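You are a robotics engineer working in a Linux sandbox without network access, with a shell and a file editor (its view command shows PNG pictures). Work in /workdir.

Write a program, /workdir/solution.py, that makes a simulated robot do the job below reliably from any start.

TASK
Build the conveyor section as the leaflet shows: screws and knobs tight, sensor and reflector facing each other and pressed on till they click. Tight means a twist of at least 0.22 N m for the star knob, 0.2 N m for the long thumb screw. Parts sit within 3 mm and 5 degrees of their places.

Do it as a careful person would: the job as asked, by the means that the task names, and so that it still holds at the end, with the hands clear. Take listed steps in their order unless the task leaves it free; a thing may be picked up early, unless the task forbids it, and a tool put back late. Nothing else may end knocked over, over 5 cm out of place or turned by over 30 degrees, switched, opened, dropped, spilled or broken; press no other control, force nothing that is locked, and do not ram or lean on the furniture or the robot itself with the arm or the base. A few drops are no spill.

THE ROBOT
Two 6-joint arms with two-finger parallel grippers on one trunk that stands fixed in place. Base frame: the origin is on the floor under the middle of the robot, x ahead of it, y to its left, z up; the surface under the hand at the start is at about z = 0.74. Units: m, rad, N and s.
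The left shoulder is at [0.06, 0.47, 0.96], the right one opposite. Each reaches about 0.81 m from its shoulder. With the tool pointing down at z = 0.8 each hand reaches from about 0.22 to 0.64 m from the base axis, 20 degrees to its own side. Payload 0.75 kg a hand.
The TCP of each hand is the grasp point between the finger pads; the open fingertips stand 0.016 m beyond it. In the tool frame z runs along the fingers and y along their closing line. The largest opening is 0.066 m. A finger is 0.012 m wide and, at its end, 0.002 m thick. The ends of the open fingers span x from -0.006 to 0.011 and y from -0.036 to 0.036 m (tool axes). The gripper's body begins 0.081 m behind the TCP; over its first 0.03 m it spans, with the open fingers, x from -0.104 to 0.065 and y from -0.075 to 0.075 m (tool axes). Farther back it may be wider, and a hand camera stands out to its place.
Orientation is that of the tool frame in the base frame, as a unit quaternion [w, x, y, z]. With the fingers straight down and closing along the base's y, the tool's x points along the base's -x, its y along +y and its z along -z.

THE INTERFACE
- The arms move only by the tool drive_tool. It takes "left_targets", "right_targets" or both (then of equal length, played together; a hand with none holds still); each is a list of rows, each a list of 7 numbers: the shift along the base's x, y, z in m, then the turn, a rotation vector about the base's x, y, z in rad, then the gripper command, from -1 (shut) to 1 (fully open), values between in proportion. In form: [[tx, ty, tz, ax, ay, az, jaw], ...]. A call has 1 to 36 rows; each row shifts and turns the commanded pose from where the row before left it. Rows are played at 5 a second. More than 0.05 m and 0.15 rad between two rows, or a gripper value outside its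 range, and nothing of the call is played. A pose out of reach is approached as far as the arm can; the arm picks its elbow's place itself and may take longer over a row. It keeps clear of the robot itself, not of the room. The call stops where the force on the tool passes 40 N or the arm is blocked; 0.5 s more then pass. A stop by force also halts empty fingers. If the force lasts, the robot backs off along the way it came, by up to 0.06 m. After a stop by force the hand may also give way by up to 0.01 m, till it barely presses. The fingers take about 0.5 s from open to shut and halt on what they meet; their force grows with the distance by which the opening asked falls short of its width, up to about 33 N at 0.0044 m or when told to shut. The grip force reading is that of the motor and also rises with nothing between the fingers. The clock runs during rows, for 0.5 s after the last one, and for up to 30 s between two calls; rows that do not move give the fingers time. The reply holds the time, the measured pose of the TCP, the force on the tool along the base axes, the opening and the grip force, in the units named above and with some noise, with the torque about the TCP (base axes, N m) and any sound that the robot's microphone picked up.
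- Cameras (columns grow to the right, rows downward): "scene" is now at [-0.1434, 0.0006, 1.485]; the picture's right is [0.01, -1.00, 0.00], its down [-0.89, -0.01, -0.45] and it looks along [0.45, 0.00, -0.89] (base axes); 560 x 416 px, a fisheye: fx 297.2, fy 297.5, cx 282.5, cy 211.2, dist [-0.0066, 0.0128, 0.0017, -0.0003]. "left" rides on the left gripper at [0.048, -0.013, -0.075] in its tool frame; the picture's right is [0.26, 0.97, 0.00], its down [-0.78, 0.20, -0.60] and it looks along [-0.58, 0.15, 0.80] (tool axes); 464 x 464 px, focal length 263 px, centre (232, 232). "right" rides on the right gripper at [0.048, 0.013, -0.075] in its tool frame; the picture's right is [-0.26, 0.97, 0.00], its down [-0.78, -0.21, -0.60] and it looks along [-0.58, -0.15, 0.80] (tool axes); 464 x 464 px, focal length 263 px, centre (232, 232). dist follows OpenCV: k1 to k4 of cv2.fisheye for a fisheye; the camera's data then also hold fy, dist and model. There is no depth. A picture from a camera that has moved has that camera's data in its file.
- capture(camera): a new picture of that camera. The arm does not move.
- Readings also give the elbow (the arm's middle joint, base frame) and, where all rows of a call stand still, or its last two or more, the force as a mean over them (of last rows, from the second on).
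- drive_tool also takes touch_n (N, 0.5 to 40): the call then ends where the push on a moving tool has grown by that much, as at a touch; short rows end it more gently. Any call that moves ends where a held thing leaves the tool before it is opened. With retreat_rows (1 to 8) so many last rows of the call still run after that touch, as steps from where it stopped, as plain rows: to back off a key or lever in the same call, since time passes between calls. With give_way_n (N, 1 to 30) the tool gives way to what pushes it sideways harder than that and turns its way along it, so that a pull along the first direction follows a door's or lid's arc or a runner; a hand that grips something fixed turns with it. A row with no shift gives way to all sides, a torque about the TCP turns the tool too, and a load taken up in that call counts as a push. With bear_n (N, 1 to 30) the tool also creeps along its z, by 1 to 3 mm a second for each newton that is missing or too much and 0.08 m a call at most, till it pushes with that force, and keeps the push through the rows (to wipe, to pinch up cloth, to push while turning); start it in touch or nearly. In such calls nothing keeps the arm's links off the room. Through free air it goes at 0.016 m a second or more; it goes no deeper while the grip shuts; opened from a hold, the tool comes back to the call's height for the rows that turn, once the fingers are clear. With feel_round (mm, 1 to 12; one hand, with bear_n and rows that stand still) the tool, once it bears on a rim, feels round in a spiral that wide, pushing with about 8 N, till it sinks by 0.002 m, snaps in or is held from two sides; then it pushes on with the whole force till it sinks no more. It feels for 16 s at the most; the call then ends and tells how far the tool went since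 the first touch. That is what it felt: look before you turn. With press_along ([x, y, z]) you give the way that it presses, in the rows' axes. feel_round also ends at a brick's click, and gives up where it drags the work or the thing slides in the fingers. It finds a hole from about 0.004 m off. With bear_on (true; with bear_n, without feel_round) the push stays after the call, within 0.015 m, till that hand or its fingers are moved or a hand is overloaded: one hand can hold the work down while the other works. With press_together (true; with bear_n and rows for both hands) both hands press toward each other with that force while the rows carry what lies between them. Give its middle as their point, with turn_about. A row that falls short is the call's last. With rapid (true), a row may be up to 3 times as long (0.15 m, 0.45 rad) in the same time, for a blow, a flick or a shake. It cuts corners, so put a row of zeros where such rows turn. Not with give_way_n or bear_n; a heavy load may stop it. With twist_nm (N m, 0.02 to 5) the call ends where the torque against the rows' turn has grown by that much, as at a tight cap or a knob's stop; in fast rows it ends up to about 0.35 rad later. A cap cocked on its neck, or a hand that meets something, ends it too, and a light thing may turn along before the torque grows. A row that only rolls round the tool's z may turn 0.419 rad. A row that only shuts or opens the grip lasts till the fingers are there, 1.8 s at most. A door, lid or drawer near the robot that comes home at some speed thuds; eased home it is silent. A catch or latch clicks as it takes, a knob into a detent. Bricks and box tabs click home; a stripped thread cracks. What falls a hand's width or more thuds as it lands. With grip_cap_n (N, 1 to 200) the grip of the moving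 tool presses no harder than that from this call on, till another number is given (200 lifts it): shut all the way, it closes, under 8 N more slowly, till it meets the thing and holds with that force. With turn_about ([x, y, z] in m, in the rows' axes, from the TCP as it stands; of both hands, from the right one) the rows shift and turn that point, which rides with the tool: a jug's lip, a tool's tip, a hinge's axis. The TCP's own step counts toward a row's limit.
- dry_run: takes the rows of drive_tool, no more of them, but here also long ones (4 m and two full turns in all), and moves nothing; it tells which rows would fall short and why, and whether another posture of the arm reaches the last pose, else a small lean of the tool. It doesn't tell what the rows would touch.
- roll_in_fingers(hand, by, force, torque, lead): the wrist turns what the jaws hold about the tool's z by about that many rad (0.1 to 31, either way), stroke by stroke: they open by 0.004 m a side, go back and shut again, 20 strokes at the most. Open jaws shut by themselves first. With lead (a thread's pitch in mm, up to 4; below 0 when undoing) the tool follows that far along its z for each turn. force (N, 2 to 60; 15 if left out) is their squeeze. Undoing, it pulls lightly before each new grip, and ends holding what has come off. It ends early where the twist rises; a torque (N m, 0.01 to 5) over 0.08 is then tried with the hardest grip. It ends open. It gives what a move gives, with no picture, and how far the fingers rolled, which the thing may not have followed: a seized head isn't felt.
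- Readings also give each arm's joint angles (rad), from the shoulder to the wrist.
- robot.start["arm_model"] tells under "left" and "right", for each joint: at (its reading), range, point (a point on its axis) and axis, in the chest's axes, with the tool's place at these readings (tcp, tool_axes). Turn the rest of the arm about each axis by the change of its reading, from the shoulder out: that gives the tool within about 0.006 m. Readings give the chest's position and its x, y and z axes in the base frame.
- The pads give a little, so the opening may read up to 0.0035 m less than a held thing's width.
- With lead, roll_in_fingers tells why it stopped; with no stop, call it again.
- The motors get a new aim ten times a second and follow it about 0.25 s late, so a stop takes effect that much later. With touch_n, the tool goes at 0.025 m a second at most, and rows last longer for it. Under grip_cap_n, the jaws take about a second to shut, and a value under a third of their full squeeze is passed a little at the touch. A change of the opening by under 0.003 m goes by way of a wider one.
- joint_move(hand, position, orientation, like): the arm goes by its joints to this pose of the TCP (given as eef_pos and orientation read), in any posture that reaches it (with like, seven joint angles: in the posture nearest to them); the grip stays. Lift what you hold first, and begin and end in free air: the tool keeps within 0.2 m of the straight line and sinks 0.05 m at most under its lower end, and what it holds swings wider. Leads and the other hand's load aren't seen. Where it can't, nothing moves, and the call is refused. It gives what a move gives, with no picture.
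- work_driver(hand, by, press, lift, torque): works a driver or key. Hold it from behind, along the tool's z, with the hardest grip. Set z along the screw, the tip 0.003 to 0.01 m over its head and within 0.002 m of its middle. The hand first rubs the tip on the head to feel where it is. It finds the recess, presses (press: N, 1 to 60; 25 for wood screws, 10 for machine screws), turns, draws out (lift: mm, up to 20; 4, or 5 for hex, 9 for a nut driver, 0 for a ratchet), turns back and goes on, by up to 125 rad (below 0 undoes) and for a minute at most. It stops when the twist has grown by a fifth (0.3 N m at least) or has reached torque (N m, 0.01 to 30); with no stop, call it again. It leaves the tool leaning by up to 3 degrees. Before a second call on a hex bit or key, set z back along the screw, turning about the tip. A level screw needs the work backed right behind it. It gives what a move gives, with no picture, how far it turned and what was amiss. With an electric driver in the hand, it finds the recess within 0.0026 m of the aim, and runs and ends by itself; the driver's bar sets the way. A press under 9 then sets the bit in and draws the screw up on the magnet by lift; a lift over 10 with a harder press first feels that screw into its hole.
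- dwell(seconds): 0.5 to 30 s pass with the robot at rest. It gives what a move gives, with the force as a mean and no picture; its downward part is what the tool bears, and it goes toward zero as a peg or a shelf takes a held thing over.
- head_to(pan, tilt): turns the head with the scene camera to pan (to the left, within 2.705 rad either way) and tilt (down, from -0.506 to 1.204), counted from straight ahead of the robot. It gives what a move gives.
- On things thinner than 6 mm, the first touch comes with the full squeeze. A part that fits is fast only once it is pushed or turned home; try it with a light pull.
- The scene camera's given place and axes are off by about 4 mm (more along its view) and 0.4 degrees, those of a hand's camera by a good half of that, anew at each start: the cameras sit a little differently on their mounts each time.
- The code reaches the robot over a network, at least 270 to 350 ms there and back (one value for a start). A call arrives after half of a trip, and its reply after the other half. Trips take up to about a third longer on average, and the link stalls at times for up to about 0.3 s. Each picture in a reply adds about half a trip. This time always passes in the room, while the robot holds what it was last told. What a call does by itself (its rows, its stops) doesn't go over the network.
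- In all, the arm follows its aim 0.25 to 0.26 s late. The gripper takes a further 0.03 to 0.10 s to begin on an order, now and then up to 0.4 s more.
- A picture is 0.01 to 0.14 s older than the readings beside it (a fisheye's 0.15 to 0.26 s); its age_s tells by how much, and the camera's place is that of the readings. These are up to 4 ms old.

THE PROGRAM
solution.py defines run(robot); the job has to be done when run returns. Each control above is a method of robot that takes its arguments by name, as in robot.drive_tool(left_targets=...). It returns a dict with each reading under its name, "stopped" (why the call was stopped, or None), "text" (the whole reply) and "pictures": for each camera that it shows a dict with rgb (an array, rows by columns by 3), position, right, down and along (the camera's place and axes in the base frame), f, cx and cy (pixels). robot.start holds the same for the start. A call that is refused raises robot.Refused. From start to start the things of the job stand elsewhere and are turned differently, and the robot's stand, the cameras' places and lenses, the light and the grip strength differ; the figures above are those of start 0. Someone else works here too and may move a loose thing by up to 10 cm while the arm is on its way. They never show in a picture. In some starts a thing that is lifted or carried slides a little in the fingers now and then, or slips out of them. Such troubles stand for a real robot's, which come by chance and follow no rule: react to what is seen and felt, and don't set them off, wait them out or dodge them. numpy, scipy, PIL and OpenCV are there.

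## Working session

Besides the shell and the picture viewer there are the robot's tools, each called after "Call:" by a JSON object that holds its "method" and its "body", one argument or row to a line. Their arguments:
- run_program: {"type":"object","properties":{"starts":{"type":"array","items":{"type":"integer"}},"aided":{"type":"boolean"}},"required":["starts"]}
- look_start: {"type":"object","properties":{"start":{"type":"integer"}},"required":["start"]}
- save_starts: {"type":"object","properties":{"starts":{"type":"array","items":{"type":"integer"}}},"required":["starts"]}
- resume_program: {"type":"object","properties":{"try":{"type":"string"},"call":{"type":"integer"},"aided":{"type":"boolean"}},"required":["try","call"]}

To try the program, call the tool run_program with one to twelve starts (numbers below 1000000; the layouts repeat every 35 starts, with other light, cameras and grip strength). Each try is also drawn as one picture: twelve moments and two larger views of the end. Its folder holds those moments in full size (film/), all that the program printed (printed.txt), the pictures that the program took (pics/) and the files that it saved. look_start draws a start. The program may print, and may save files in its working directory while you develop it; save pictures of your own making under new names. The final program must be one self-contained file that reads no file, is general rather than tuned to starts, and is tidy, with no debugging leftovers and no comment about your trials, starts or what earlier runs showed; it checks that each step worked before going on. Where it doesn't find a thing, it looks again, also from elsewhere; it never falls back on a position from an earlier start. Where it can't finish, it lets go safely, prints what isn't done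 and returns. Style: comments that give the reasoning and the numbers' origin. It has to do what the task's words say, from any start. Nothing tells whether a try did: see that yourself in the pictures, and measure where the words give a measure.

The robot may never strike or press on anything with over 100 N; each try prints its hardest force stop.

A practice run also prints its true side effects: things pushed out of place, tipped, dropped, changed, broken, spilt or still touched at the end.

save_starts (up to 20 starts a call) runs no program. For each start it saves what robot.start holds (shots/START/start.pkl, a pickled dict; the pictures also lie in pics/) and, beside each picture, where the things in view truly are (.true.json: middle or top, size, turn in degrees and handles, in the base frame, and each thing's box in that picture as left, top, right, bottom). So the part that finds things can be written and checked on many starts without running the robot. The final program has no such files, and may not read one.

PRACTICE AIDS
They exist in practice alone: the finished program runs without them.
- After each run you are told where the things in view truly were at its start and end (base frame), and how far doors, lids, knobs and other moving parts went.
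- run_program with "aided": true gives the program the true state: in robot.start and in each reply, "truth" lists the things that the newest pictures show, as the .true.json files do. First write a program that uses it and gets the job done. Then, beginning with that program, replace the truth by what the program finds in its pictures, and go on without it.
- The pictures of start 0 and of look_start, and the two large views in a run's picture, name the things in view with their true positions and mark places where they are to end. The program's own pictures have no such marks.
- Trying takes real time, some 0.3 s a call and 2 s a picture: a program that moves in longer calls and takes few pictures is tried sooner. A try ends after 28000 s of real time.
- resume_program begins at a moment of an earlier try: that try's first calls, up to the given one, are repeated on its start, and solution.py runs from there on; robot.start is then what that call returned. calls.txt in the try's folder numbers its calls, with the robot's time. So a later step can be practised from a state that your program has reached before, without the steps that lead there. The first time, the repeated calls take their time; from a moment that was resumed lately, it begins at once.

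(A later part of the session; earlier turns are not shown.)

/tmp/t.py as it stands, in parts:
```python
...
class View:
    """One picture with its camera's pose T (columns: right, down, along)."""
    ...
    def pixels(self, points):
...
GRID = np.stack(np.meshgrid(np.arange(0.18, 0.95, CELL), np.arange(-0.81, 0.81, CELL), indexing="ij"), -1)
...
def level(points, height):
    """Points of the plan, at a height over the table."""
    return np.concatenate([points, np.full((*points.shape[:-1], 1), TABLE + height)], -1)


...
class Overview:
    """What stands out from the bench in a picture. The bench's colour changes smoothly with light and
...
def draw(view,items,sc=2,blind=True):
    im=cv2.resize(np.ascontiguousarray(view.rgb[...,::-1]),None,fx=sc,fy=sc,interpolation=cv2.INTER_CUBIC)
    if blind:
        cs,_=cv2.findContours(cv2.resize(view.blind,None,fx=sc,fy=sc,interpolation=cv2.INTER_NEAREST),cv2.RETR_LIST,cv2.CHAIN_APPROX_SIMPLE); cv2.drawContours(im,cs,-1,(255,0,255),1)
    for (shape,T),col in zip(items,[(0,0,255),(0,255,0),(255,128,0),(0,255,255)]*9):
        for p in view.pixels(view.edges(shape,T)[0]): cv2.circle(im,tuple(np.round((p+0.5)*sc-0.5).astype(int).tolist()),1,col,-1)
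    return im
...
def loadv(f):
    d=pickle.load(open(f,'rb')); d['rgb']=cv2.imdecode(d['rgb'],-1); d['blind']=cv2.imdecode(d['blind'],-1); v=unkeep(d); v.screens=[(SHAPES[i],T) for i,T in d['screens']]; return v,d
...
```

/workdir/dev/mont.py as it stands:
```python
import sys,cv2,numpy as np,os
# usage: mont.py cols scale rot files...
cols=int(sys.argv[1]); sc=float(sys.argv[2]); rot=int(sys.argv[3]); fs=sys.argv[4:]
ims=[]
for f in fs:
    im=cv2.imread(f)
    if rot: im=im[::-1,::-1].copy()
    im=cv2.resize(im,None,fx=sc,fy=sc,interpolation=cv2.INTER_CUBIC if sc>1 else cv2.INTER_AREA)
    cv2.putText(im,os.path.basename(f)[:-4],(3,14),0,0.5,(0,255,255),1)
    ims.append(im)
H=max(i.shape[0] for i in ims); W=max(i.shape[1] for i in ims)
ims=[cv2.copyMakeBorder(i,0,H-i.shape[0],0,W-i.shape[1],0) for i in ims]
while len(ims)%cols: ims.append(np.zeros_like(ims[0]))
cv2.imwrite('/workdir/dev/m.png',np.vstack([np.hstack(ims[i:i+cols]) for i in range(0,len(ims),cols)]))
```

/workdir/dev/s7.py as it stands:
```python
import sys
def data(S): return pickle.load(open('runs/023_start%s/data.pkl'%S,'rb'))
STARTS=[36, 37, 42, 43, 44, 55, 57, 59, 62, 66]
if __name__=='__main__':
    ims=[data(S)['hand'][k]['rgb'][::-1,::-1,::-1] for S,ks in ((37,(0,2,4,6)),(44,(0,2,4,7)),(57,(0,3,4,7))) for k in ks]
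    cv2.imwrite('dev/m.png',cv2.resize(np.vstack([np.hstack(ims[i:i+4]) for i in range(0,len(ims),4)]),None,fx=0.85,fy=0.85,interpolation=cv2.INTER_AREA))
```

```bash
cd /workdir; sed -n '/checkpoint.*bringing/,$p' runs/025_start10/log.txt | cut -c1-150 | sed 's/np.float64//g' | head -150
```

```text
== checkpoint 46 bringing the frame near t=142
pull 13.9 right [ 0.07 -0.08  0.04] [ 0.55 -0.05] to [ 0.44 -0.14] -88 ((6.031300709532566), (-0.007203666331270342)) ['guide rail
 159.1 p18 guide rail right score 0.78 n 273 [ 0.1 -0.7  0.   0.  -0.1  0. ]
shift guide rail [ 0.44 -0.49  0.74] 135 right 0.06 1
 175.2 p19 guide rail right score 0.80 n 183 [ 0.7 -1.1  0.1 -0.3 -0.2 -0. ]
  grip 21.5 of 22.0 [ 3.1  4.2  5.9  0.7 -0.4 -0.2]
   slid? 0.74 0.76 144 [ 2.3  0.3 -0.   0.1  0.7  0.1]
 183.2 p20 held guide rail right score 0.74 n 146 [-0.3 -1.9 -0.2 -0.6 -0.  -0.1]
   slid? 0.63 0.71 140 [ 6.   0.5 -0.8 -0.   0.2 -0. ]
 192.3 p21 held guide rail right score 0.63 n 144 [-0.9  1.4  0.1 -0.1 -0.2  0.1]
  set down [ 0.6  1.5  2.8  0.3 -0.3 -0.1]
 205.7 p22 star knob right score 0.43 n 151 [ 2.4 -2.4  0.3  0.  -0.  73.6]
shift star knob [ 0.37 -0.52  0.74] 0 right 0.00 1
 216.8 p23 star knob right score 0.49 n 148 [ 0.2 -0.2  0.7  0.  -0.  -0.5]
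  grip 34.8 of 35.0 [ 4.7  1.5  2.4  0.2 -0.6 -0.2]
   slid? 0.56 0.64 126 [  1.7   0.2  -0.9  -0.1  -0.3 -24.6]
 226.6 p24 held star knob right score 0.56 n 124 [-1.3 -0.7  0.1 -0.1 -0.3 25.5]
   slid? 0.60 0.66 126 [  1.9   0.2  -0.7  -0.2   0.2 -24.5]
 230.9 p25 held star knob right score 0.60 n 125 [-1.5 -0.   0.1  0.  -0.1 25.3]
  set down [ 0.2 -0.8  1.6 -0.1 -0.2 -0.4]
 243.3 p26 end stop right score 0.84 n 220 [-0.4  0.2  0.8 -0.2 -0.1 -0. ]
shift end stop [ 0.45 -0.61  0.74] 45 right 0.47 1
 254.8 p27 end stop right score 0.64 n 193 [ 0.2  0.   0.2 -0.2 -0.  -0.1]
  grip 11.5 of 12.0 [-1.1 -0.6 -1.4 -0.3  0.5  0. ]
   slid? 0.38 0.55 117 [ 1.6  0.5 -2.3  0.5  1.7  0.3]
 263.7 p28 held end stop right score 0.55 n 117 [-1.7  0.3  2.3 -0.9  1.6 -0.3]
   slid? 0.55 0.57 116 [-0.  -0.4  0.4  0.1 -0.4  0.2]
 271.2 p29 held end stop right score 0.55 n 117 [ 0.1  0.2 -0.   0.1  0.1 -0.2]
  set down [ 2.4 -1.7  4.3 -0.4 -0.7  0.2]
 285.5 p30 frame right score 0.61 n 462 [ 0.6 -0.2 -0.4 -0.1 -0.1 -0. ]
  pulled None [-7.4 -4.2 -4.1 -0.7  0.4  0.5] [16.4 16.4  5.5]
  pulled None [-7.1 -5.2 -5.1 -2.3  1.5  0.2] [ 2.4  4.7 20.3]
  pulled None [-6.7 -5.3 -5.6 -3.5  3.  -0.2] [-2.2  0.6 20.7]
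 309.1 p31 frame right score 0.68 n 800 [ 0.2 11.9  0.3 -0.1 -0.  -0.2]
  frame [ 0.44 -0.13] -88.4 ((5.346748458722429), (-0.008746433444161594))
== checkpoint 136 fitting the roller 1 t=309
 317.9 p32 roller left score 0.45 n 140 [ 1.9  0.9 -8.  -0.   0.   0.6]
plan roller left 0.21 0 40
 322.6 p33 roller left score 0.68 n 103 [-1.   2.1  8.1 -0.   0.  -0.4]
  grip 26.9 of 28.0 [-0.3  1.   0.2  0.  -0.2  0. ]
   slid? 0.64 0.75 85 [-3.2 -0.1 -0.1  0.  -0.1 -0.1]
 330.2 p34 held roller left score 0.64 n 80 [-0.1 -0.2  0.1 -0.1  0.   0.1]
   slid? 0.40 0.54 85 [-1.2 -0.4 10.1  0.   0.3 -0.2]
 336.4 p35 held roller left score 0.54 n 85 [  1.2  -1.3 -10.   -0.    0.3   0.2]
 336.4 p36 frame left score 0.43 n 97 [-0.   0.5 -0.4  0.2 -0.  -0. ]
  align [ 1.2  0.8 -7.9 -0.4 -0.8  0.1] lean 6
   slid? 0.56 0.55 92 [-4.3  0.1 -0.1 -0.   0.3 -0.1]
 339.5 p37 held roller left score 0.56 n 85 [0.  0.1 0.1 0.  0.1 0.1]
 339.5 p38 frame left score 0.66 n 62 [ 0.2  0.1 -0.1  0.1  0.1 -0. ]
 339.5 p39 frame left score 0.66 n 63 [ 0.7  0.1 -0.2  0.   0.   0.1]
TROUBLE fitting the roller 1 the frame is no longer where it was
   slid? 0.44 0.52 87 [-1.8 -0.2  1.2  0.  -0.2  0.1]
 349.7 p40 held roller left score 0.44 n 85 [-0.2 -0.1 -0.3 -0.1  0.  -0.1]
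  set down [ 0.2 -0.5 -2.9  0.   0.  -0.1]
 363.1 p41 frame left score 0.65 n 658 [0.6 0.1 0.4 0.  0.  0. ]
== checkpoint 166 fitting the roller 1 t=363
 367.4 p42 roller left score 0.45 n 144 [-0.7 -3.9 -1.3  0.  -0.   0.5]
plan roller left 0.21 0 40
 372.2 p43 roller left score 0.72 n 105 [ 0.   1.3  1.5 -0.   0.  -0.4]
  grip 26.6 of 28.0 [-0.1  0.1  0.8 -0.  -0.1 -0. ]
   slid? 0.76 0.77 78 [-0.1 -0.1  0.7  0.  -0.1  0. ]
 379.9 p44 held roller left score 0.76 n 78 [-0.1  0.4 -0.3  0.  -0.  -0. ]
   slid? 0.36 0.54 84 [-2.  -0.4 10.7  0.   0.3 -0. ]
 386.1 p45 held roller left score 0.54 n 84 [  2.   -1.4 -10.6  -0.    0.3  -0. ]
 386.1 p46 frame left score 0.50 n 94 [ 0.3  0.  -0.5  0.  -0.  -0. ]
  align [ 0.2 -0.  -8.3 -0.1 -0.6  0.1] lean 6
   slid? 0.53 0.50 106 [-10.4   0.1  -0.6  -0.   -0.3  -0. ]
 389.0 p47 held roller left score 0.53 n 85 [0.1 0.1 0.1 0.  0.  0.1]
 389.0 p48 frame left score 0.53 n 98 [ 0.1 -0.1 -0.4 -0.   0.   0. ]
  align [ -0.1   1.7 -19.5   0.3   0.4   0.1] lean 6
   peck 0 [0. 0.] [-0.6  2.3  4.1  0.5  0.6  0.3]
  down [-0.3 -2.4 -1.2 -0.4 -0.1 -0. ] [  8.9 -11.6  -2.2]
 400.9 p49 frame left score 0.75 n 160 [-0.6  0.1 -0.2  0.1 -0.   0. ]
 400.9 p50 seated roller left score 0.70 n 116 [-0.9 -0.4  0.6 -0.   0.6 -0.1]
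== checkpoint 190 fitting the roller 2 t=401
 404.6 p51 roller left score 0.43 n 144 [ 0.1 -1.7  0.6  0.  -0.  -0.6]
plan roller left 0.82 -6 40
 409.5 p52 roller left score 0.68 n 99 [ 0.   0.5  0.8 -0.   0.  -0.1]
  grip 26.9 of 28.0 [-0.7 -0.3 -0.5 -0.1  0.  -0.1]
   slid? 0.72 0.73 75 [ 0.8 -0.  -0.4 -0.  -0.4 -0.2]
 419.3 p53 held roller left score 0.72 n 75 [ 0.   0.   0.1 -0.1  0.   0.2]
   slid? 0.73 0.73 75 [ 0.2  0.  -0.2 -0.   0.1 -0.3]
 426.8 p54 held roller left score 0.73 n 75 [-0.   0.   0.1 -0.   0.1  0.2]
 426.8 p55 frame left score 0.80 n 110 [ 0.1 -0.1  0.   0.1  0.  -0.1]
  align [  1.9  -0.7 -17.3  -0.3  -0.4   0.1] lean 13
   slid? 0.74 0.74 75 [-0.   0.  -0.1 -0.   0.2 -0.3]
 429.8 p56 held roller left score 0.74 n 75 [-0.   0.   0.1 -0.   0.1  0.2]
 429.8 p57 frame left score 0.77 n 110 [ 0.  -0.1  0.2  0.1  0.  -0. ]
  align [  0.3   0.9 -18.5   0.2  -0.2   0.1] lean 13
   peck 0 [0. 0.] [-1.   1.1  7.1  0.1  0.2  0. ]
  down [-0.3 -0.7  1.  -0.4 -0.   0.1] [ 1.9 -2.1  5.3]
 441.4 p58 frame left score 0.80 n 158 [-0.3  0.3  0.1  0.   0.1 -0.1]
 441.4 p59 seated roller left score 0.75 n 100 [-0.6  0.3  1.2 -0.   1.   0.1]
== checkpoint 216 fitting the roller 3 t=441
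 453.9 p60 roller right score 0.68 n 129 [-1.5 -0.   1.9 -0.   0.   0.1]
plan roller right 0.11 0 40
 458.6 p61 roller right score 0.76 n 102 [-0.8  0.4 -0.8 -0.   0.  -0.1]
  grip 26.7 of 28.0 [-1.  -1.2 -1.9 -0.2  0.2 -0.1]
   slid? 0.72 0.73 78 [-1.3  0.   0.3 -0.   0.7  0. ]
 469.9 p62 held roller right score 0.72 n 77 [-0.   0.1  0.  -0.   0.1  0.1]
   slid? 0.66 0.68 78 [-1.6 -0.   0.7 -0.   0.4 -0. ]
 472.3 p63 held roller right score 0.66 n 77 [ 0.1  0.1 -0.2 -0.  -0.   0.1]
 472.3 p64 frame right score 0.73 n 90 [ 0.1 -0.3 -0.3 -0.  -0.1  0. ]
  align [  0.1  -0.3 -21.1   0.   -0.1   0.2] lean 0
   slid? 0.64 0.67 78 [-1.3  0.   0.6 -0.   0.3 -0.1]
 475.4 p65 held roller right score 0.64 n 77 [ 0.1  0.1 -0.2 -0.  -0.   0.1]
 475.4 p66 frame right score 0.70 n 92 [-0.   0.1 -0.1 -0.  -0.1 -0. ]
  align [  0.7   0.7 -17.8   0.1  -0.1   0.1] lean 0
   peck 0 [0. 0.] [ 1.3  0.7 12.1  0.2 -0.5  0.1]
   peck 1 [-0.25  0.  ] [-0.8 -0.3 11.   0.1 -0.1  0. ]
  down [ 0.1 -1.   0.9 -0.1 -0.1  0. ] [-1.4 -3.   5.9]
 489.7 p67 frame right score 0.76 n 138 [ 0.1 -0.2 -0.1  0.  -0.  -0. ]
 489.7 p68 seated roller right score 0.49 n 101 [ 0.6 -0.7  0.4 -0.   0.1  0.1]
== checkpoint 245 fitting the roller 2 t=490
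 498.7 p69 roller left score 0.52 n 140 [  4.1   3.1 -13.    0.   -0.    0.4]
plan roller left 1.31 -6 40
 503.9 p70 roller left score 0.58 n 96 [-2.8 -3.3 -0.7 -0.   0.   0.2]
  grip 24.1 of 28.0 [ 0.5 -0.4 -0.2 -0.   0.  -0.1]
   slid? 0.32 0.54 80 [ -2.2  -0.2  -2.5  -0.  -10.5  -0.4]
 512.6 p71 held roller left score 0.54 n 80 [ -0.3  -1.9   2.7 -10.4   0.7   0.5]
   slid? 0.46 0.73 76 [-0.8  0.3 -4.3 -0.   5.4  0.2]
 518.5 p72 held roller left score 0.73 n 76 [-1.2  0.6  4.2  0.1 -5.3  0.8]
 518.5 p73 frame left score 0.66 n 36 [-0.1  0.1  0.3  0.1  0.1 -0. ]
 518.5 p74 frame left score 0.59 n 38 [-0.6  0.6  0.1 -0.   0.   0.2]
TROUBLE fitting the roller 2 the frame is no longer where it was
TROUBLE then the roller cannot be brought there as it now sits in the fingers
TROUBLE then the roller cannot be brought there as it now sits in the fingers
TROUBLE then the roller cannot be brought there as it now sits in the fingers
== checkpoint 268 fitting the roller 2 t=532
 546.5 p75 roller right score 0.33 n 143 [-2.5 12.1  2.   0.   0.  -2.4]
 549.9 p76 stock right score 0.00 n 0 None
   merit 0.32 roller [0.43 0.01] score 0.35
TROUBLE fitting the roller 2 the roller is no longer where it was
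== checkpoint 279 fitting the roller 2 t=558
 566.4 p77 roller left score 0.42 n 144 [-1.  -1.8 -0.6  0.  -0.   0.3]
plan roller left 0.84 -6 40
 571.4 p78 roller left score 0.71 n 98 [-0.1  0.4  0.6  0.  -0.  -0.3]
  grip 27.0 of 28.0 [ 0.6 -0.1 -0.  -0.2 -0.2 -0.1]
   slid? 0.74 0.75 75 [ 1.3 -0.1 -0.4 -0.  -0.  -0.3]
 581.1 p79 held roller left score 0.74 n 75 [-0.   0.4 -0.   0.1  0.   0.3]
   slid? 0.76 0.77 75 [-0.1  0.   0.1 -0.   0.6 -0.3]
 588.7 p80 held roller left score 0.76 n 75 [-0.5 -0.  -0.  -0.   0.3  0.2]
 588.7 p81 frame left score 0.83 n 78 [-0.2 -0.2  0.1  0.  -0.  -0.1]
 588.7 p82 frame left score 0.83 n 78 [-0.2 -0.2  0.1  0.  -0.  -0.1]
TROUBLE fitting the roller 2 the frame is no longer where it was
   slid? 0.76 0.76 75 [ 0.1 -0.1 -0.  -0.   0.5 -0.3]
 600.8 p83 held roller left score 0.76 n 75 [-0.   0.4 -0.   0.2  0.   0.3]
  set down [ 1.5  0.4 -0.1  0.1 -0.5  0.1]
 614.0 p84 frame left score 0.62 n 577 [ 0.3 -0.2  0.2 -0.   0.   0.1]
== checkpoint 308 fitting the roller 2 t=614
```

```bash
cd /workdir; r=runs/025_start10/v; python3 dev/mont.py 4 0.42 0 $r/032.jpg $r/033.jpg $r/034.jpg $r/035.jpg $r/036.jpg $r/045.jpg $r/054.jpg $r/055.jpg $r/069.jpg $r/070.jpg $r/071.jpg $r/073.jpg
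```

```text
(no output)
```

View /workdir/dev/m.png

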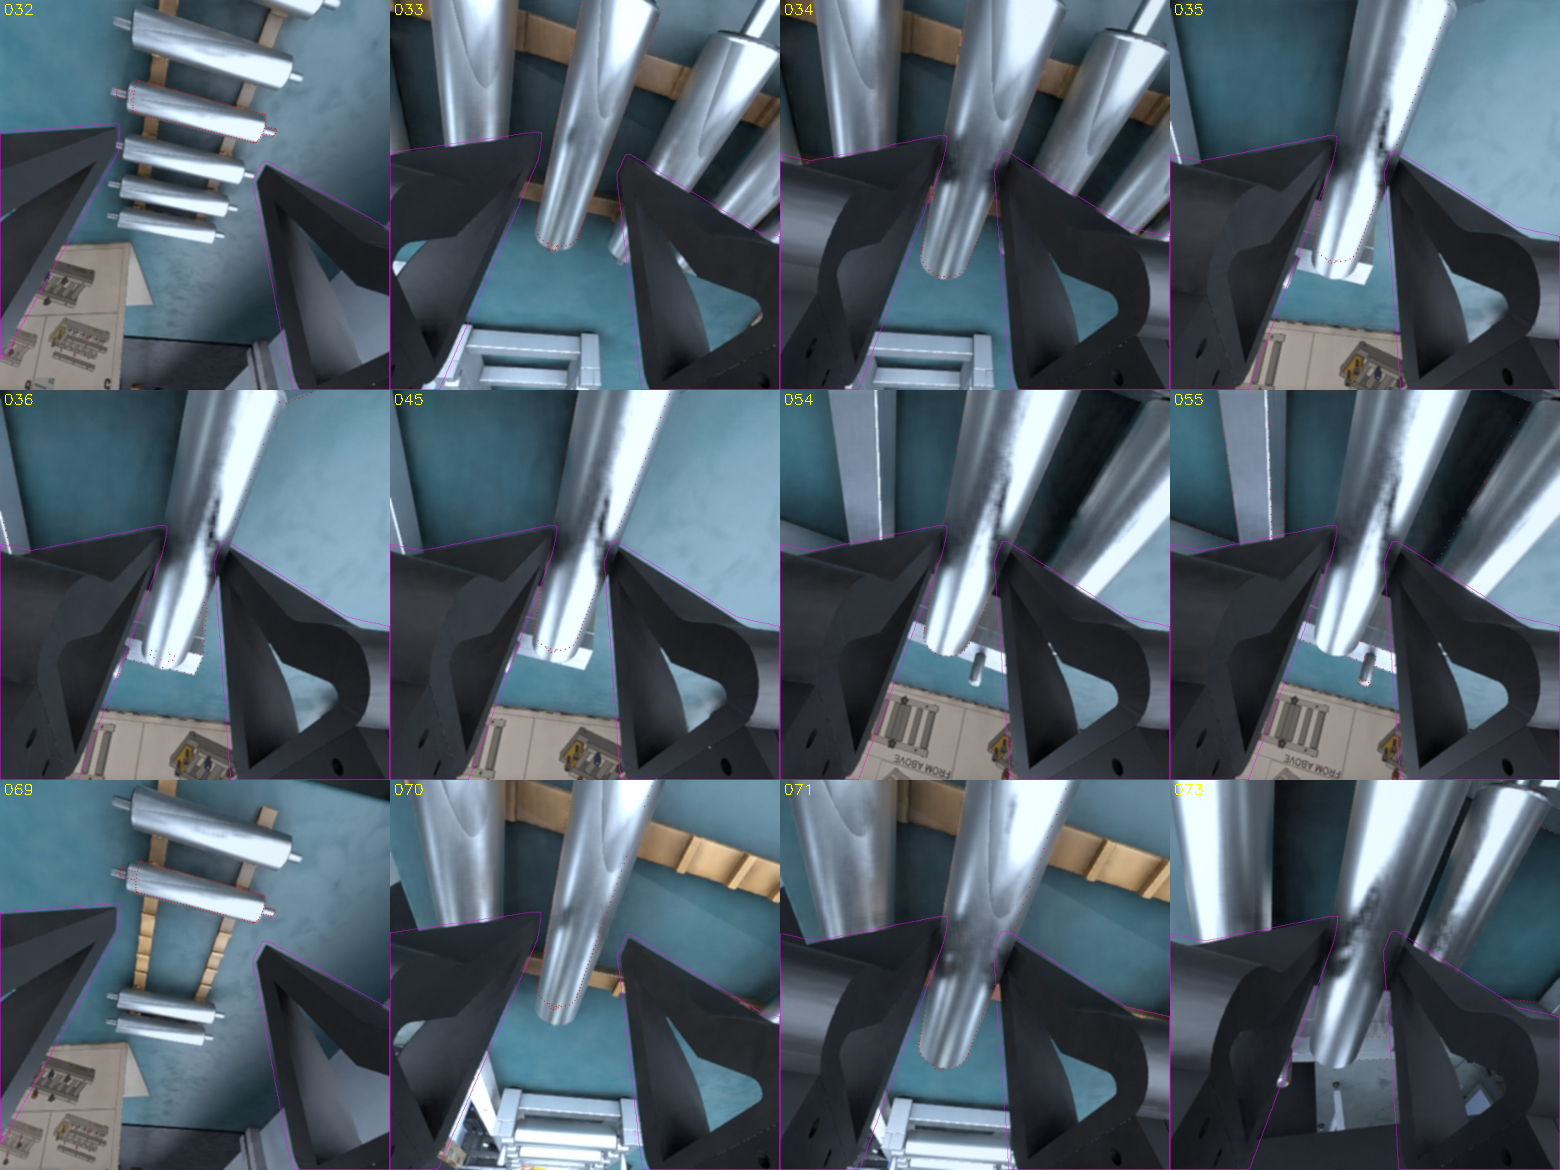

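```bash
cd /workdir; for s in 2 8; do echo "--- $s"; grep -v "frame left\|frame right\|stock\|slid" runs/025_start$s/log.txt | cut -c1-220 | sed 's/np.float64//g' | head -75; done; echo --- 5; sed -n '/checkpoint.*bringing/,$p' runs/025_start5/log.txt | grep -v slid | cut -c1-150 | sed 's/np.float64//g' | head -48
```

```text
--- 2
== checkpoint 0 finding the parts t=0
  13.2 p1 scene frame scene score 0.66 n 898 [0. 0. 0. 0. 0. 0.]
guess guide rail [0.33 0.17] 0.85
   merit 2.55 guide rail [0.32 0.17] score 0.96
   merit 0.14 end stop [0.39 0.16] score 0.37
   merit 6.05 light sensor [ 0.31 -0.07] score 0.74
   merit 2.56 star knob [ 0.37 -0.07] score 0.72
   merit 0.29 thumb screw [0.36 0.28] score 0.36
guess guide rail [0.38 0.2 ] 0.82
   merit 2.61 guide rail [0.38 0.2 ] score 0.96
   merit 0.05 roller [0.36 0.48] score 0.17
   merit 0.40 thumb screw [0.42 0.46] score 0.38
guess end stop [ 0.4  -0.33] 0.76
   merit 2.46 end stop [ 0.41 -0.35] score 0.75
   merit 0.23 roller [ 0.67 -0.18] score 0.21
   merit 2.46 thumb screw [ 0.64 -0.21] score 0.63
   merit 2.27 star knob [ 0.52 -0.34] score 0.64
   merit 0.21 reflector [ 0.49 -0.23] score 0.28
guess wooden block [ 0.46 -0.21] 0.85
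   merit 2.01 wooden block [ 0.45 -0.21] score 0.65
   merit 0.24 roller [ 0.6  -0.13] score 0.15
   merit 1.61 thumb screw [ 0.57 -0.11] score 0.41
   merit 0.00 thumb screw [ 0.56 -0.11] score 0.36
guess roller [0.43 0.49] 0.74
   merit 3.08 roller [0.37 0.48] score 0.72
   merit 3.04 roller [0.42 0.48] score 0.72
   merit 2.99 roller [0.57 0.47] score 0.72
   merit 1.90 roller [0.47 0.48] score 0.68
   merit 1.37 roller [0.73 0.38] score 0.58
   merit 0.30 roller [0.52 0.47] score 0.68
   merit 0.57 reflector [0.35 0.53] score 0.39
guess roller [0.85 0.48] 0.78
   merit 0.07 roller [0.88 0.2 ] score 0.23
guess roller [0.81 0.46] 0.89
   merit 0.70 roller [0.82 0.33] score 0.26
guess roller [0.67 0.41] 0.89
   merit 0.16 roller [0.76 0.36] score 0.13
   merit 0.00 reflector [0.55 0.44] score 0.43
guess roller [0.33 0.5 ] 0.74
   merit 2.99 roller [0.52 0.47] score 0.76
   merit 0.00 roller [0.32 0.49] score 0.64
   merit 0.34 reflector [0.39 0.44] score 0.42
guess reflector [ 0.28 -0.22] 0.67
   merit 2.63 reflector [ 0.29 -0.22] score 0.67
== checkpoint 51 bringing the frame near t=146
pull 27.2 left [ 0.11 -0.08  0.05] [0.52 0.18] to [0.5  0.12] -83 ((3.3452291425074074), (0.07835687427522231)) ['guide rail']
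 160.2 p20 guide rail left score 0.95 n 273 [ 0.1 -0.1 -0.1  0.  -0.1  0.1]
shift guide rail [0.45 0.69 0.74] 165 left 0.08 1
 174.9 p21 guide rail left score 0.93 n 186 [ 0.3  0.2  0.   0.  -0.3  0.1]
  grip 21.6 of 22.0 [-0.6  0.7 -1.   0.2  0.1  0.2]
 185.2 p22 held guide rail left score 0.91 n 161 [-0.2  0.7 -0.1  0.1 -0.2  0. ]
 192.3 p23 held guide rail left score 0.93 n 161 [-0.6 -0.1 -0.   0.3  0.   0. ]
  set down [-0.6  0.3  0.8 -0.2 -0.  -0.1]
  pulled None [ -7.6 -12.3   0.5  -1.   -0.7  -1.1] [ -8.2  20.1 -11.7]
  pulled None [ -7.7 -12.1   0.5  -2.   -0.6  -1.6] [ 18.2 -17.7 -12.2]
  pulled None [ -9.2 -11.2   0.5  -2.8  -0.6  -2.2] [ 21.7 -24.6 -15. ]
  frame [0.49 0.1 ] -84.6 ((3.0000205193913922), (0.060053392139787))
TROUBLE bringing the frame near there is no room to bring the frame within reach
== checkpoint 99 bringing the frame near t=246
TROUBLE bringing the frame near there is no room to bring the frame within reach
== checkpoint 105 bringing the frame near t=261
TROUBLE bringing the frame near there is no room to bring the frame within reach
== checkpoint 111 bringing the frame near t=276
TROUBLE bringing the frame near there is no room to bring the frame within reach
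--- 8
== checkpoint 0 finding the parts t=0
  12.9 p1 scene frame scene score 0.67 n 903 [0. 0. 0. 0. 0. 0.]
guess guide rail [0.34 0.17] 0.84
   merit 2.01 guide rail [0.34 0.17] score 0.77
   merit 0.09 roller [0.41 0.16] score 0.53
   merit 0.17 star knob [0.35 0.42] score 0.27
guess guide rail [0.42 0.14] 0.74
   merit 2.20 guide rail [0.41 0.14] score 0.79
   merit 0.06 wooden block [ 0.42 -0.07] score 0.09
   merit 2.61 reflector [ 0.38 -0.04] score 0.63
   merit 0.17 star knob [ 0.38 -0.1 ] score 0.18
guess end stop [ 0.68 -0.24] 0.57
   merit 1.70 end stop [ 0.7  -0.25] score 0.58
   merit 0.41 roller [ 0.82 -0.14] score 0.19
   merit 0.22 thumb screw [ 0.85 -0.09] score 0.21
guess wooden block [ 0.52 -0.26] 0.84
   merit 2.31 wooden block [ 0.5  -0.26] score 0.68
   merit 0.42 roller [ 0.76 -0.12] score 0.21
   merit 2.43 thumb screw [ 0.44 -0.2 ] score 0.67
   merit 0.19 thumb screw [ 0.8  -0.11] score 0.14
guess roller [0.76 0.41] 0.66
   merit 1.43 roller [0.75 0.4 ] score 0.42
   merit 0.01 roller [0.74 0.37] score 0.29
   merit 0.31 thumb screw [0.74 0.28] score 0.27
guess roller [0.57 0.44] 0.80
   merit 1.92 roller [0.51 0.45] score 0.47
   merit 1.62 roller [0.56 0.44] score 0.41
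   merit 0.20 roller [0.57 0.48] score 0.27
   merit 0.50 thumb screw [0.5  0.49] score 0.26
guess roller [0.6  0.42] 0.58
   merit 0.60 roller [0.62 0.44] score 0.29
   merit 0.26 star knob [0.61 0.45] score 0.17
guess roller [0.36 0.49] 0.85
   merit 3.04 roller [0.46 0.46] score 0.72
   merit 2.59 roller [0.41 0.47] score 0.61
   merit 1.95 roller [0.36 0.48] score 0.48
   merit 0.00 roller [0.42 0.52] score 0.27
   merit 0.33 thumb screw [0.62 0.44] score 0.46
guess light sensor [ 0.52 -0.1 ] 0.67
   merit 4.21 light sensor [ 0.53 -0.1 ] score 0.58
   merit 0.04 star knob [ 0.68 -0.08] score 0.20
guess thumb screw [0.6  0.41] 0.80
   merit 1.03 thumb screw [0.61 0.47] score 0.39
   merit 0.19 star knob [0.62 0.44] score 0.16
guess star knob [ 0.39 -0.31] 0.79
   merit 1.60 star knob [ 0.38 -0.31] score 0.47
   merit 0.00 star knob [ 0.37 -0.21] score 0.54
guess star knob [ 0.38 -0.21] 0.75
   merit 1.61 star knob [ 0.37 -0.21] score 0.48
   merit 0.00 star knob [0.57 0.1 ] score 0.19
== checkpoint 57 bringing the frame near t=180
pull 13.0 left [ 0.03 -0.08  0.04] [0.54 0.13] to [0.41 0.11] -90 ((2.563245933606659), (-0.002193104575595295)) ['guide rail', 'guide rail', 'reflector']
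 194.6 p22 guide rail left score 0.83 n 273 [ 0.5 -0.2  0.1  0.  -0.1  0.1]
shift guide rail [0.47 0.6  0.74] 165 left 0.06 1
 209.5 p23 guide rail left score 0.91 n 131 [ 0.2  0.3  0.2  0.2 -0.   0.1]
  grip 21.5 of 22.0 [-0.2 -0.1 -0.4 -0.1  0.1 -0.2]
 221.2 p24 held guide rail left score 0.91 n 163 [-0.1  1.3 -0.4  0.2  0.1  0. ]
 228.4 p25 held guide rail left score 0.92 n 163 [-1.1  0.  -0.5 -0.   0.2  0.1]
  set down [ 0.7  1.6  1.8  0.2 -0.2  0.1]
 246.8 p26 reflector right score 0.63 n 142 [ 1.1 -0.8  0.2 -0.1  0.1 -2.7]
shift reflector [0.36 0.36 0.74] -90 left 0.62 1
 263.8 p27 reflector left score 0.60 n 139 [-0.9  0.8 -0.2 -0.  -0.   3.6]
  grip 18.5 of 21.0 [-0.4  1.3 -0.1  0.3  0.   0.2]
 271.9 p28 held reflector left score 0.65 n 101 [ 0.1  0.1 -0.   0.   0.   0.1]
 278.8 p29 held reflector left score 0.59 n 101 [ 0.3 -0.1 -0.1 -0.   0.1  0.5]
  set down [ 0.7 -0.1  0.5 -0.1 -0.2  0.2]
 291.0 p30 guide rail left score 0.78 n 273 [ 0.5 -0.1  0.3  0.  -0.1  0.1]
TROUBLE bringing the frame near no place was found to put the guide rail down
== checkpoint 116 bringing the frame near t=299
pull 9.4 left [ 0.03 -0.08  0.04] [0.54 0.13] to [0.41 0.11] -90 ((2.0), (-0.002193104575595295)) ['guide rail']
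 316.3 p31 guide rail left score 0.84 n 273 [-0.1  0.1 -0.  -0.  -0.1 -0. ]
TROUBLE bringing the frame near no place was found to put the guide rail down
== checkpoint 125 bringing the frame near t=324
pull 9.4 left [ 0.03 -0.08  0.04] [0.54 0.13] to [0.41 0.11] -90 ((2.0), (-0.002193104575595295)) ['guide rail']
 341.6 p32 guide rail left score 0.85 n 273 [ 0.2  0.4 -0.1 -0.  -0.   0. ]
--- 5
== checkpoint 46 bringing the frame near t=140
pull 11.2 right [ 0.02 -0.08  0.04] [ 0.52 -0.09] to [ 0.39 -0.09] -97 ((3.5072258319196616), (-0.011520816819663993)) ['guide rai
 155.3 p18 guide rail right score 0.89 n 273 [ 0.1  0.2 -0.3  0.1 -0.1  0. ]
shift guide rail [ 0.41 -0.63  0.74] 150 right 0.03 1
 170.6 p19 guide rail right score 0.80 n 187 [ 0.3 -0.3 -0.3 -0.2 -0.4 -0.1]
  grip 21.8 of 22.0 [-0.7 -0.6 -0.   0.1 -0.1 -0. ]
 179.2 p20 held guide rail right score 0.64 n 157 [0.  0.5 0.  0.1 0.1 0. ]
 190.1 p21 held guide rail right score 0.70 n 154 [ 0.2  0.   0.3  0.  -0.2  0.1]
  set down [ 0.9 -0.7 -1.8 -0.  -0.2 -0.1]
 204.4 p22 guide rail right score 0.91 n 273 [ 0.1  0.  -0.1  0.  -0.1  0. ]
shift guide rail [ 0.56 -0.37  0.74] 165 right 0.04 1
 220.1 p23 guide rail right score 0.86 n 186 [-0.1 -0.5 -0.  -0.1 -0.3 -0.1]
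  grip 21.7 of 22.0 [-0.1 -0.4 -0.4  0.   0.1 -0.1]
 228.8 p24 held guide rail right score 0.62 n 158 [0.  1.  0.2 0.3 0.1 0. ]
 237.6 p25 held guide rail right score 0.73 n 156 [ 0.9 -0.1  0.4 -0.  -0.3  0.1]
  set down [ 0.1  0.3 -0.7  0.  -0.   0. ]
 249.9 p26 reflector right score 0.63 n 123 [-0.8 -0.9  0.4 -0.  -0.  -0.8]
shift reflector [ 0.36 -0.37  0.74] 90 right 0.22 1
 261.5 p27 reflector right score 0.66 n 140 [-0.7  0.8  0.3  0.2  0.  -0.4]
  grip 22.7 of 24.0 [-1.4  2.1  0.7  0.1  0.1 -0.5]
 272.2 p28 held reflector right score 0.58 n 90 [ 0.1  0.2 -0.1 -0.   0.1  0.1]
 279.4 p29 held reflector right score 0.68 n 90 [ 0.6 -0.4 -0.5 -1.6 -0.  -0.9]
  set down [ 1.1  0.4 -0.7  0.2 -0.2 -0.2]
 299.4 p30 frame right score 0.60 n 389 [-0.1  0.7 -0.3  0.1  0.1  0.1]
  pulled None [ 13.5 -12.7  -0.9  -0.8  -0.7  -1.3] [24.3  3.6 -0.7]
  pulled stopped in row 5 (right hand): the arm was blocked; the commanded pose is now the measured one [ 10.8 -12.1  -1.1  -2.1  -0.6  -2. ] [0.9 1.7
 321.2 p31 frame right score 0.61 n 729 [ 1.5 -1.6 -0.3  0.1 -0.1 -1.3]
  frame [ 0.4 -0.1] -98.2 ((4.046715583910831), (-0.012160176131037481))
== checkpoint 140 fitting the roller 1 t=321
 330.2 p32 roller left score 0.72 n 144 [-0.7  0.7 -0.6  0.   0.  -0.1]
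plan roller left 0.05 0 40
 334.8 p33 roller left score 0.84 n 108 [-0.1 -0.8 -1.3  0.1  0.  -0. ]
  grip 27.0 of 28.0 [ 1.3 -0.1 -0.  -0.2 -0.3 -0. ]
 342.6 p34 held roller left score 0.89 n 80 [ 0.1 -0.2  0.1 -0.1 -0.  -0. ]
 348.3 p35 held roller left score 0.78 n 78 [ 0.3 -0.1  0.2 -0.  -0.   0. ]
 348.3 p36 frame left score 0.73 n 21 [-0.5 -1.  -0.1 -0.   0.  -0. ]
 348.3 p37 frame left score 0.77 n 22 [-1.3 -0.9 -0.1 -0.   0.  -0.2]
TROUBLE fitting the roller 1 the frame is no longer where it was
 357.4 p38 held roller left score 0.87 n 80 [ 0.1 -0.2  0.1 -0.1 -0.  -0.1]
  set down [ 0.4 -0.2 -0.2 -0.1  0.1  0.1]
 369.6 p39 frame left score 0.63 n 771 [ 0.1 -1.5  0.1 -0.   0.2 -0. ]
== checkpoint 167 fitting the roller 1 t=370
 375.4 p40 roller left score 0.71 n 144 [-0.2  0.8  0.6  0.   0.   0.1]
plan roller left 0.05 0 40
 380.1 p41 roller left score 0.84 n 110 [-0.3 -0.3 -0.6  0.   0.  -0.1]
  grip 27.2 of 28.0 [-0.1 -0.4  0.6 -0.1  0.1 -0. ]
 387.6 p42 held roller left score 0.86 n 82 [ 0.1 -0.4  0.2 -0.1 -0.  -0.2]
 392.6 p43 held roller left score 0.75 n 81 [ 0.5 -0.1  0.2 -0.  -0.  -0.1]
```

```bash
cd /workdir; grep -n "stock\|merit 1.37\|merit 1.03\|merit 0.30 roller" runs/025_start2/log.txt runs/025_start8/log.txt | cut -c1-90 | grep -B1 merit; ls runs/025_start2/pics/*scene.png runs/025_start8/pics/*scene.png | xargs -n1 basename | tr '\n' ' '
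```

```text
runs/025_start2/log.txt:37: 121.3 p14 stock left score 0.00 n 0 None
runs/025_start2/log.txt:42:   merit 1.37 roller [0.73 0.38] score 0.58
runs/025_start2/log.txt:43:   merit 0.30 roller [0.52 0.47] score 0.68
--
runs/025_start8/log.txt:60: 167.4 p19 stock left score 0.00 n 0 None
runs/025_start8/log.txt:61:   merit 1.03 thumb screw [0.61 0.47] score 0.39
000_scene.png 009_scene.png 036_scene.png 072_scene.png 079_scene.png 120_scene.png 127_scene.png 134_scene.png 141_scene.png 000_scene.png 009_scene.png 038_scene.png 082_scene.png 089_scene.png 120_scene.png 144_scene.png 147_scene.png 153_scene.png 156_scene.png 162_scene.png 165_scene.png 171_scene.png 
```

```bash
cd /workdir; cat > dev/t6.py <<'EOF'
import json
def picview(f):
    d=json.load(open(f+'.json')); d['rgb']=cv2.imread(f+'.png')[...,::-1].copy(); return View(d)
ims=[]
for f in ('runs/025_start2/v/014.pkl','runs/025_start8/v/019.pkl'):
    v,d=loadv(f); sc=v.screens; v.screens=[]; ims.append(draw(v,sc,1.6))
top=np.hstack(ims); ims=[]
for f in ('runs/025_start2/pics/072_scene','runs/025_start8/pics/120_scene'):
    v=picview(f); o=Overview(v); im=cv2.remap(v.rgb,v.pixels(level(GRID,0)).astype(np.float32),None,cv2.INTER_LINEAR)[...,::-1].copy()
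    for m,c in((o.bare,(0,255,255)),(o.bench,(0,0,255))):
        cs,_=cv2.findContours(m.astype(np.uint8),cv2.RETR_LIST,cv2.CHAIN_APPROX_SIMPLE); cv2.drawContours(im,cs,-1,c,1)
    ims.append(im[::-1,::-1])
b=np.hstack(ims); b=cv2.resize(b,(top.shape[1],int(b.shape[0]*top.shape[1]/b.shape[1])))
cv2.imwrite('dev/m.png',np.vstack([top,b]))
EOF
cat src/p*.py dev/dbg.py dev/t6.py > /tmp/t.py; OMP_NUM_THREADS=1 python3 /tmp/t.py
```

```text
(no output)
```

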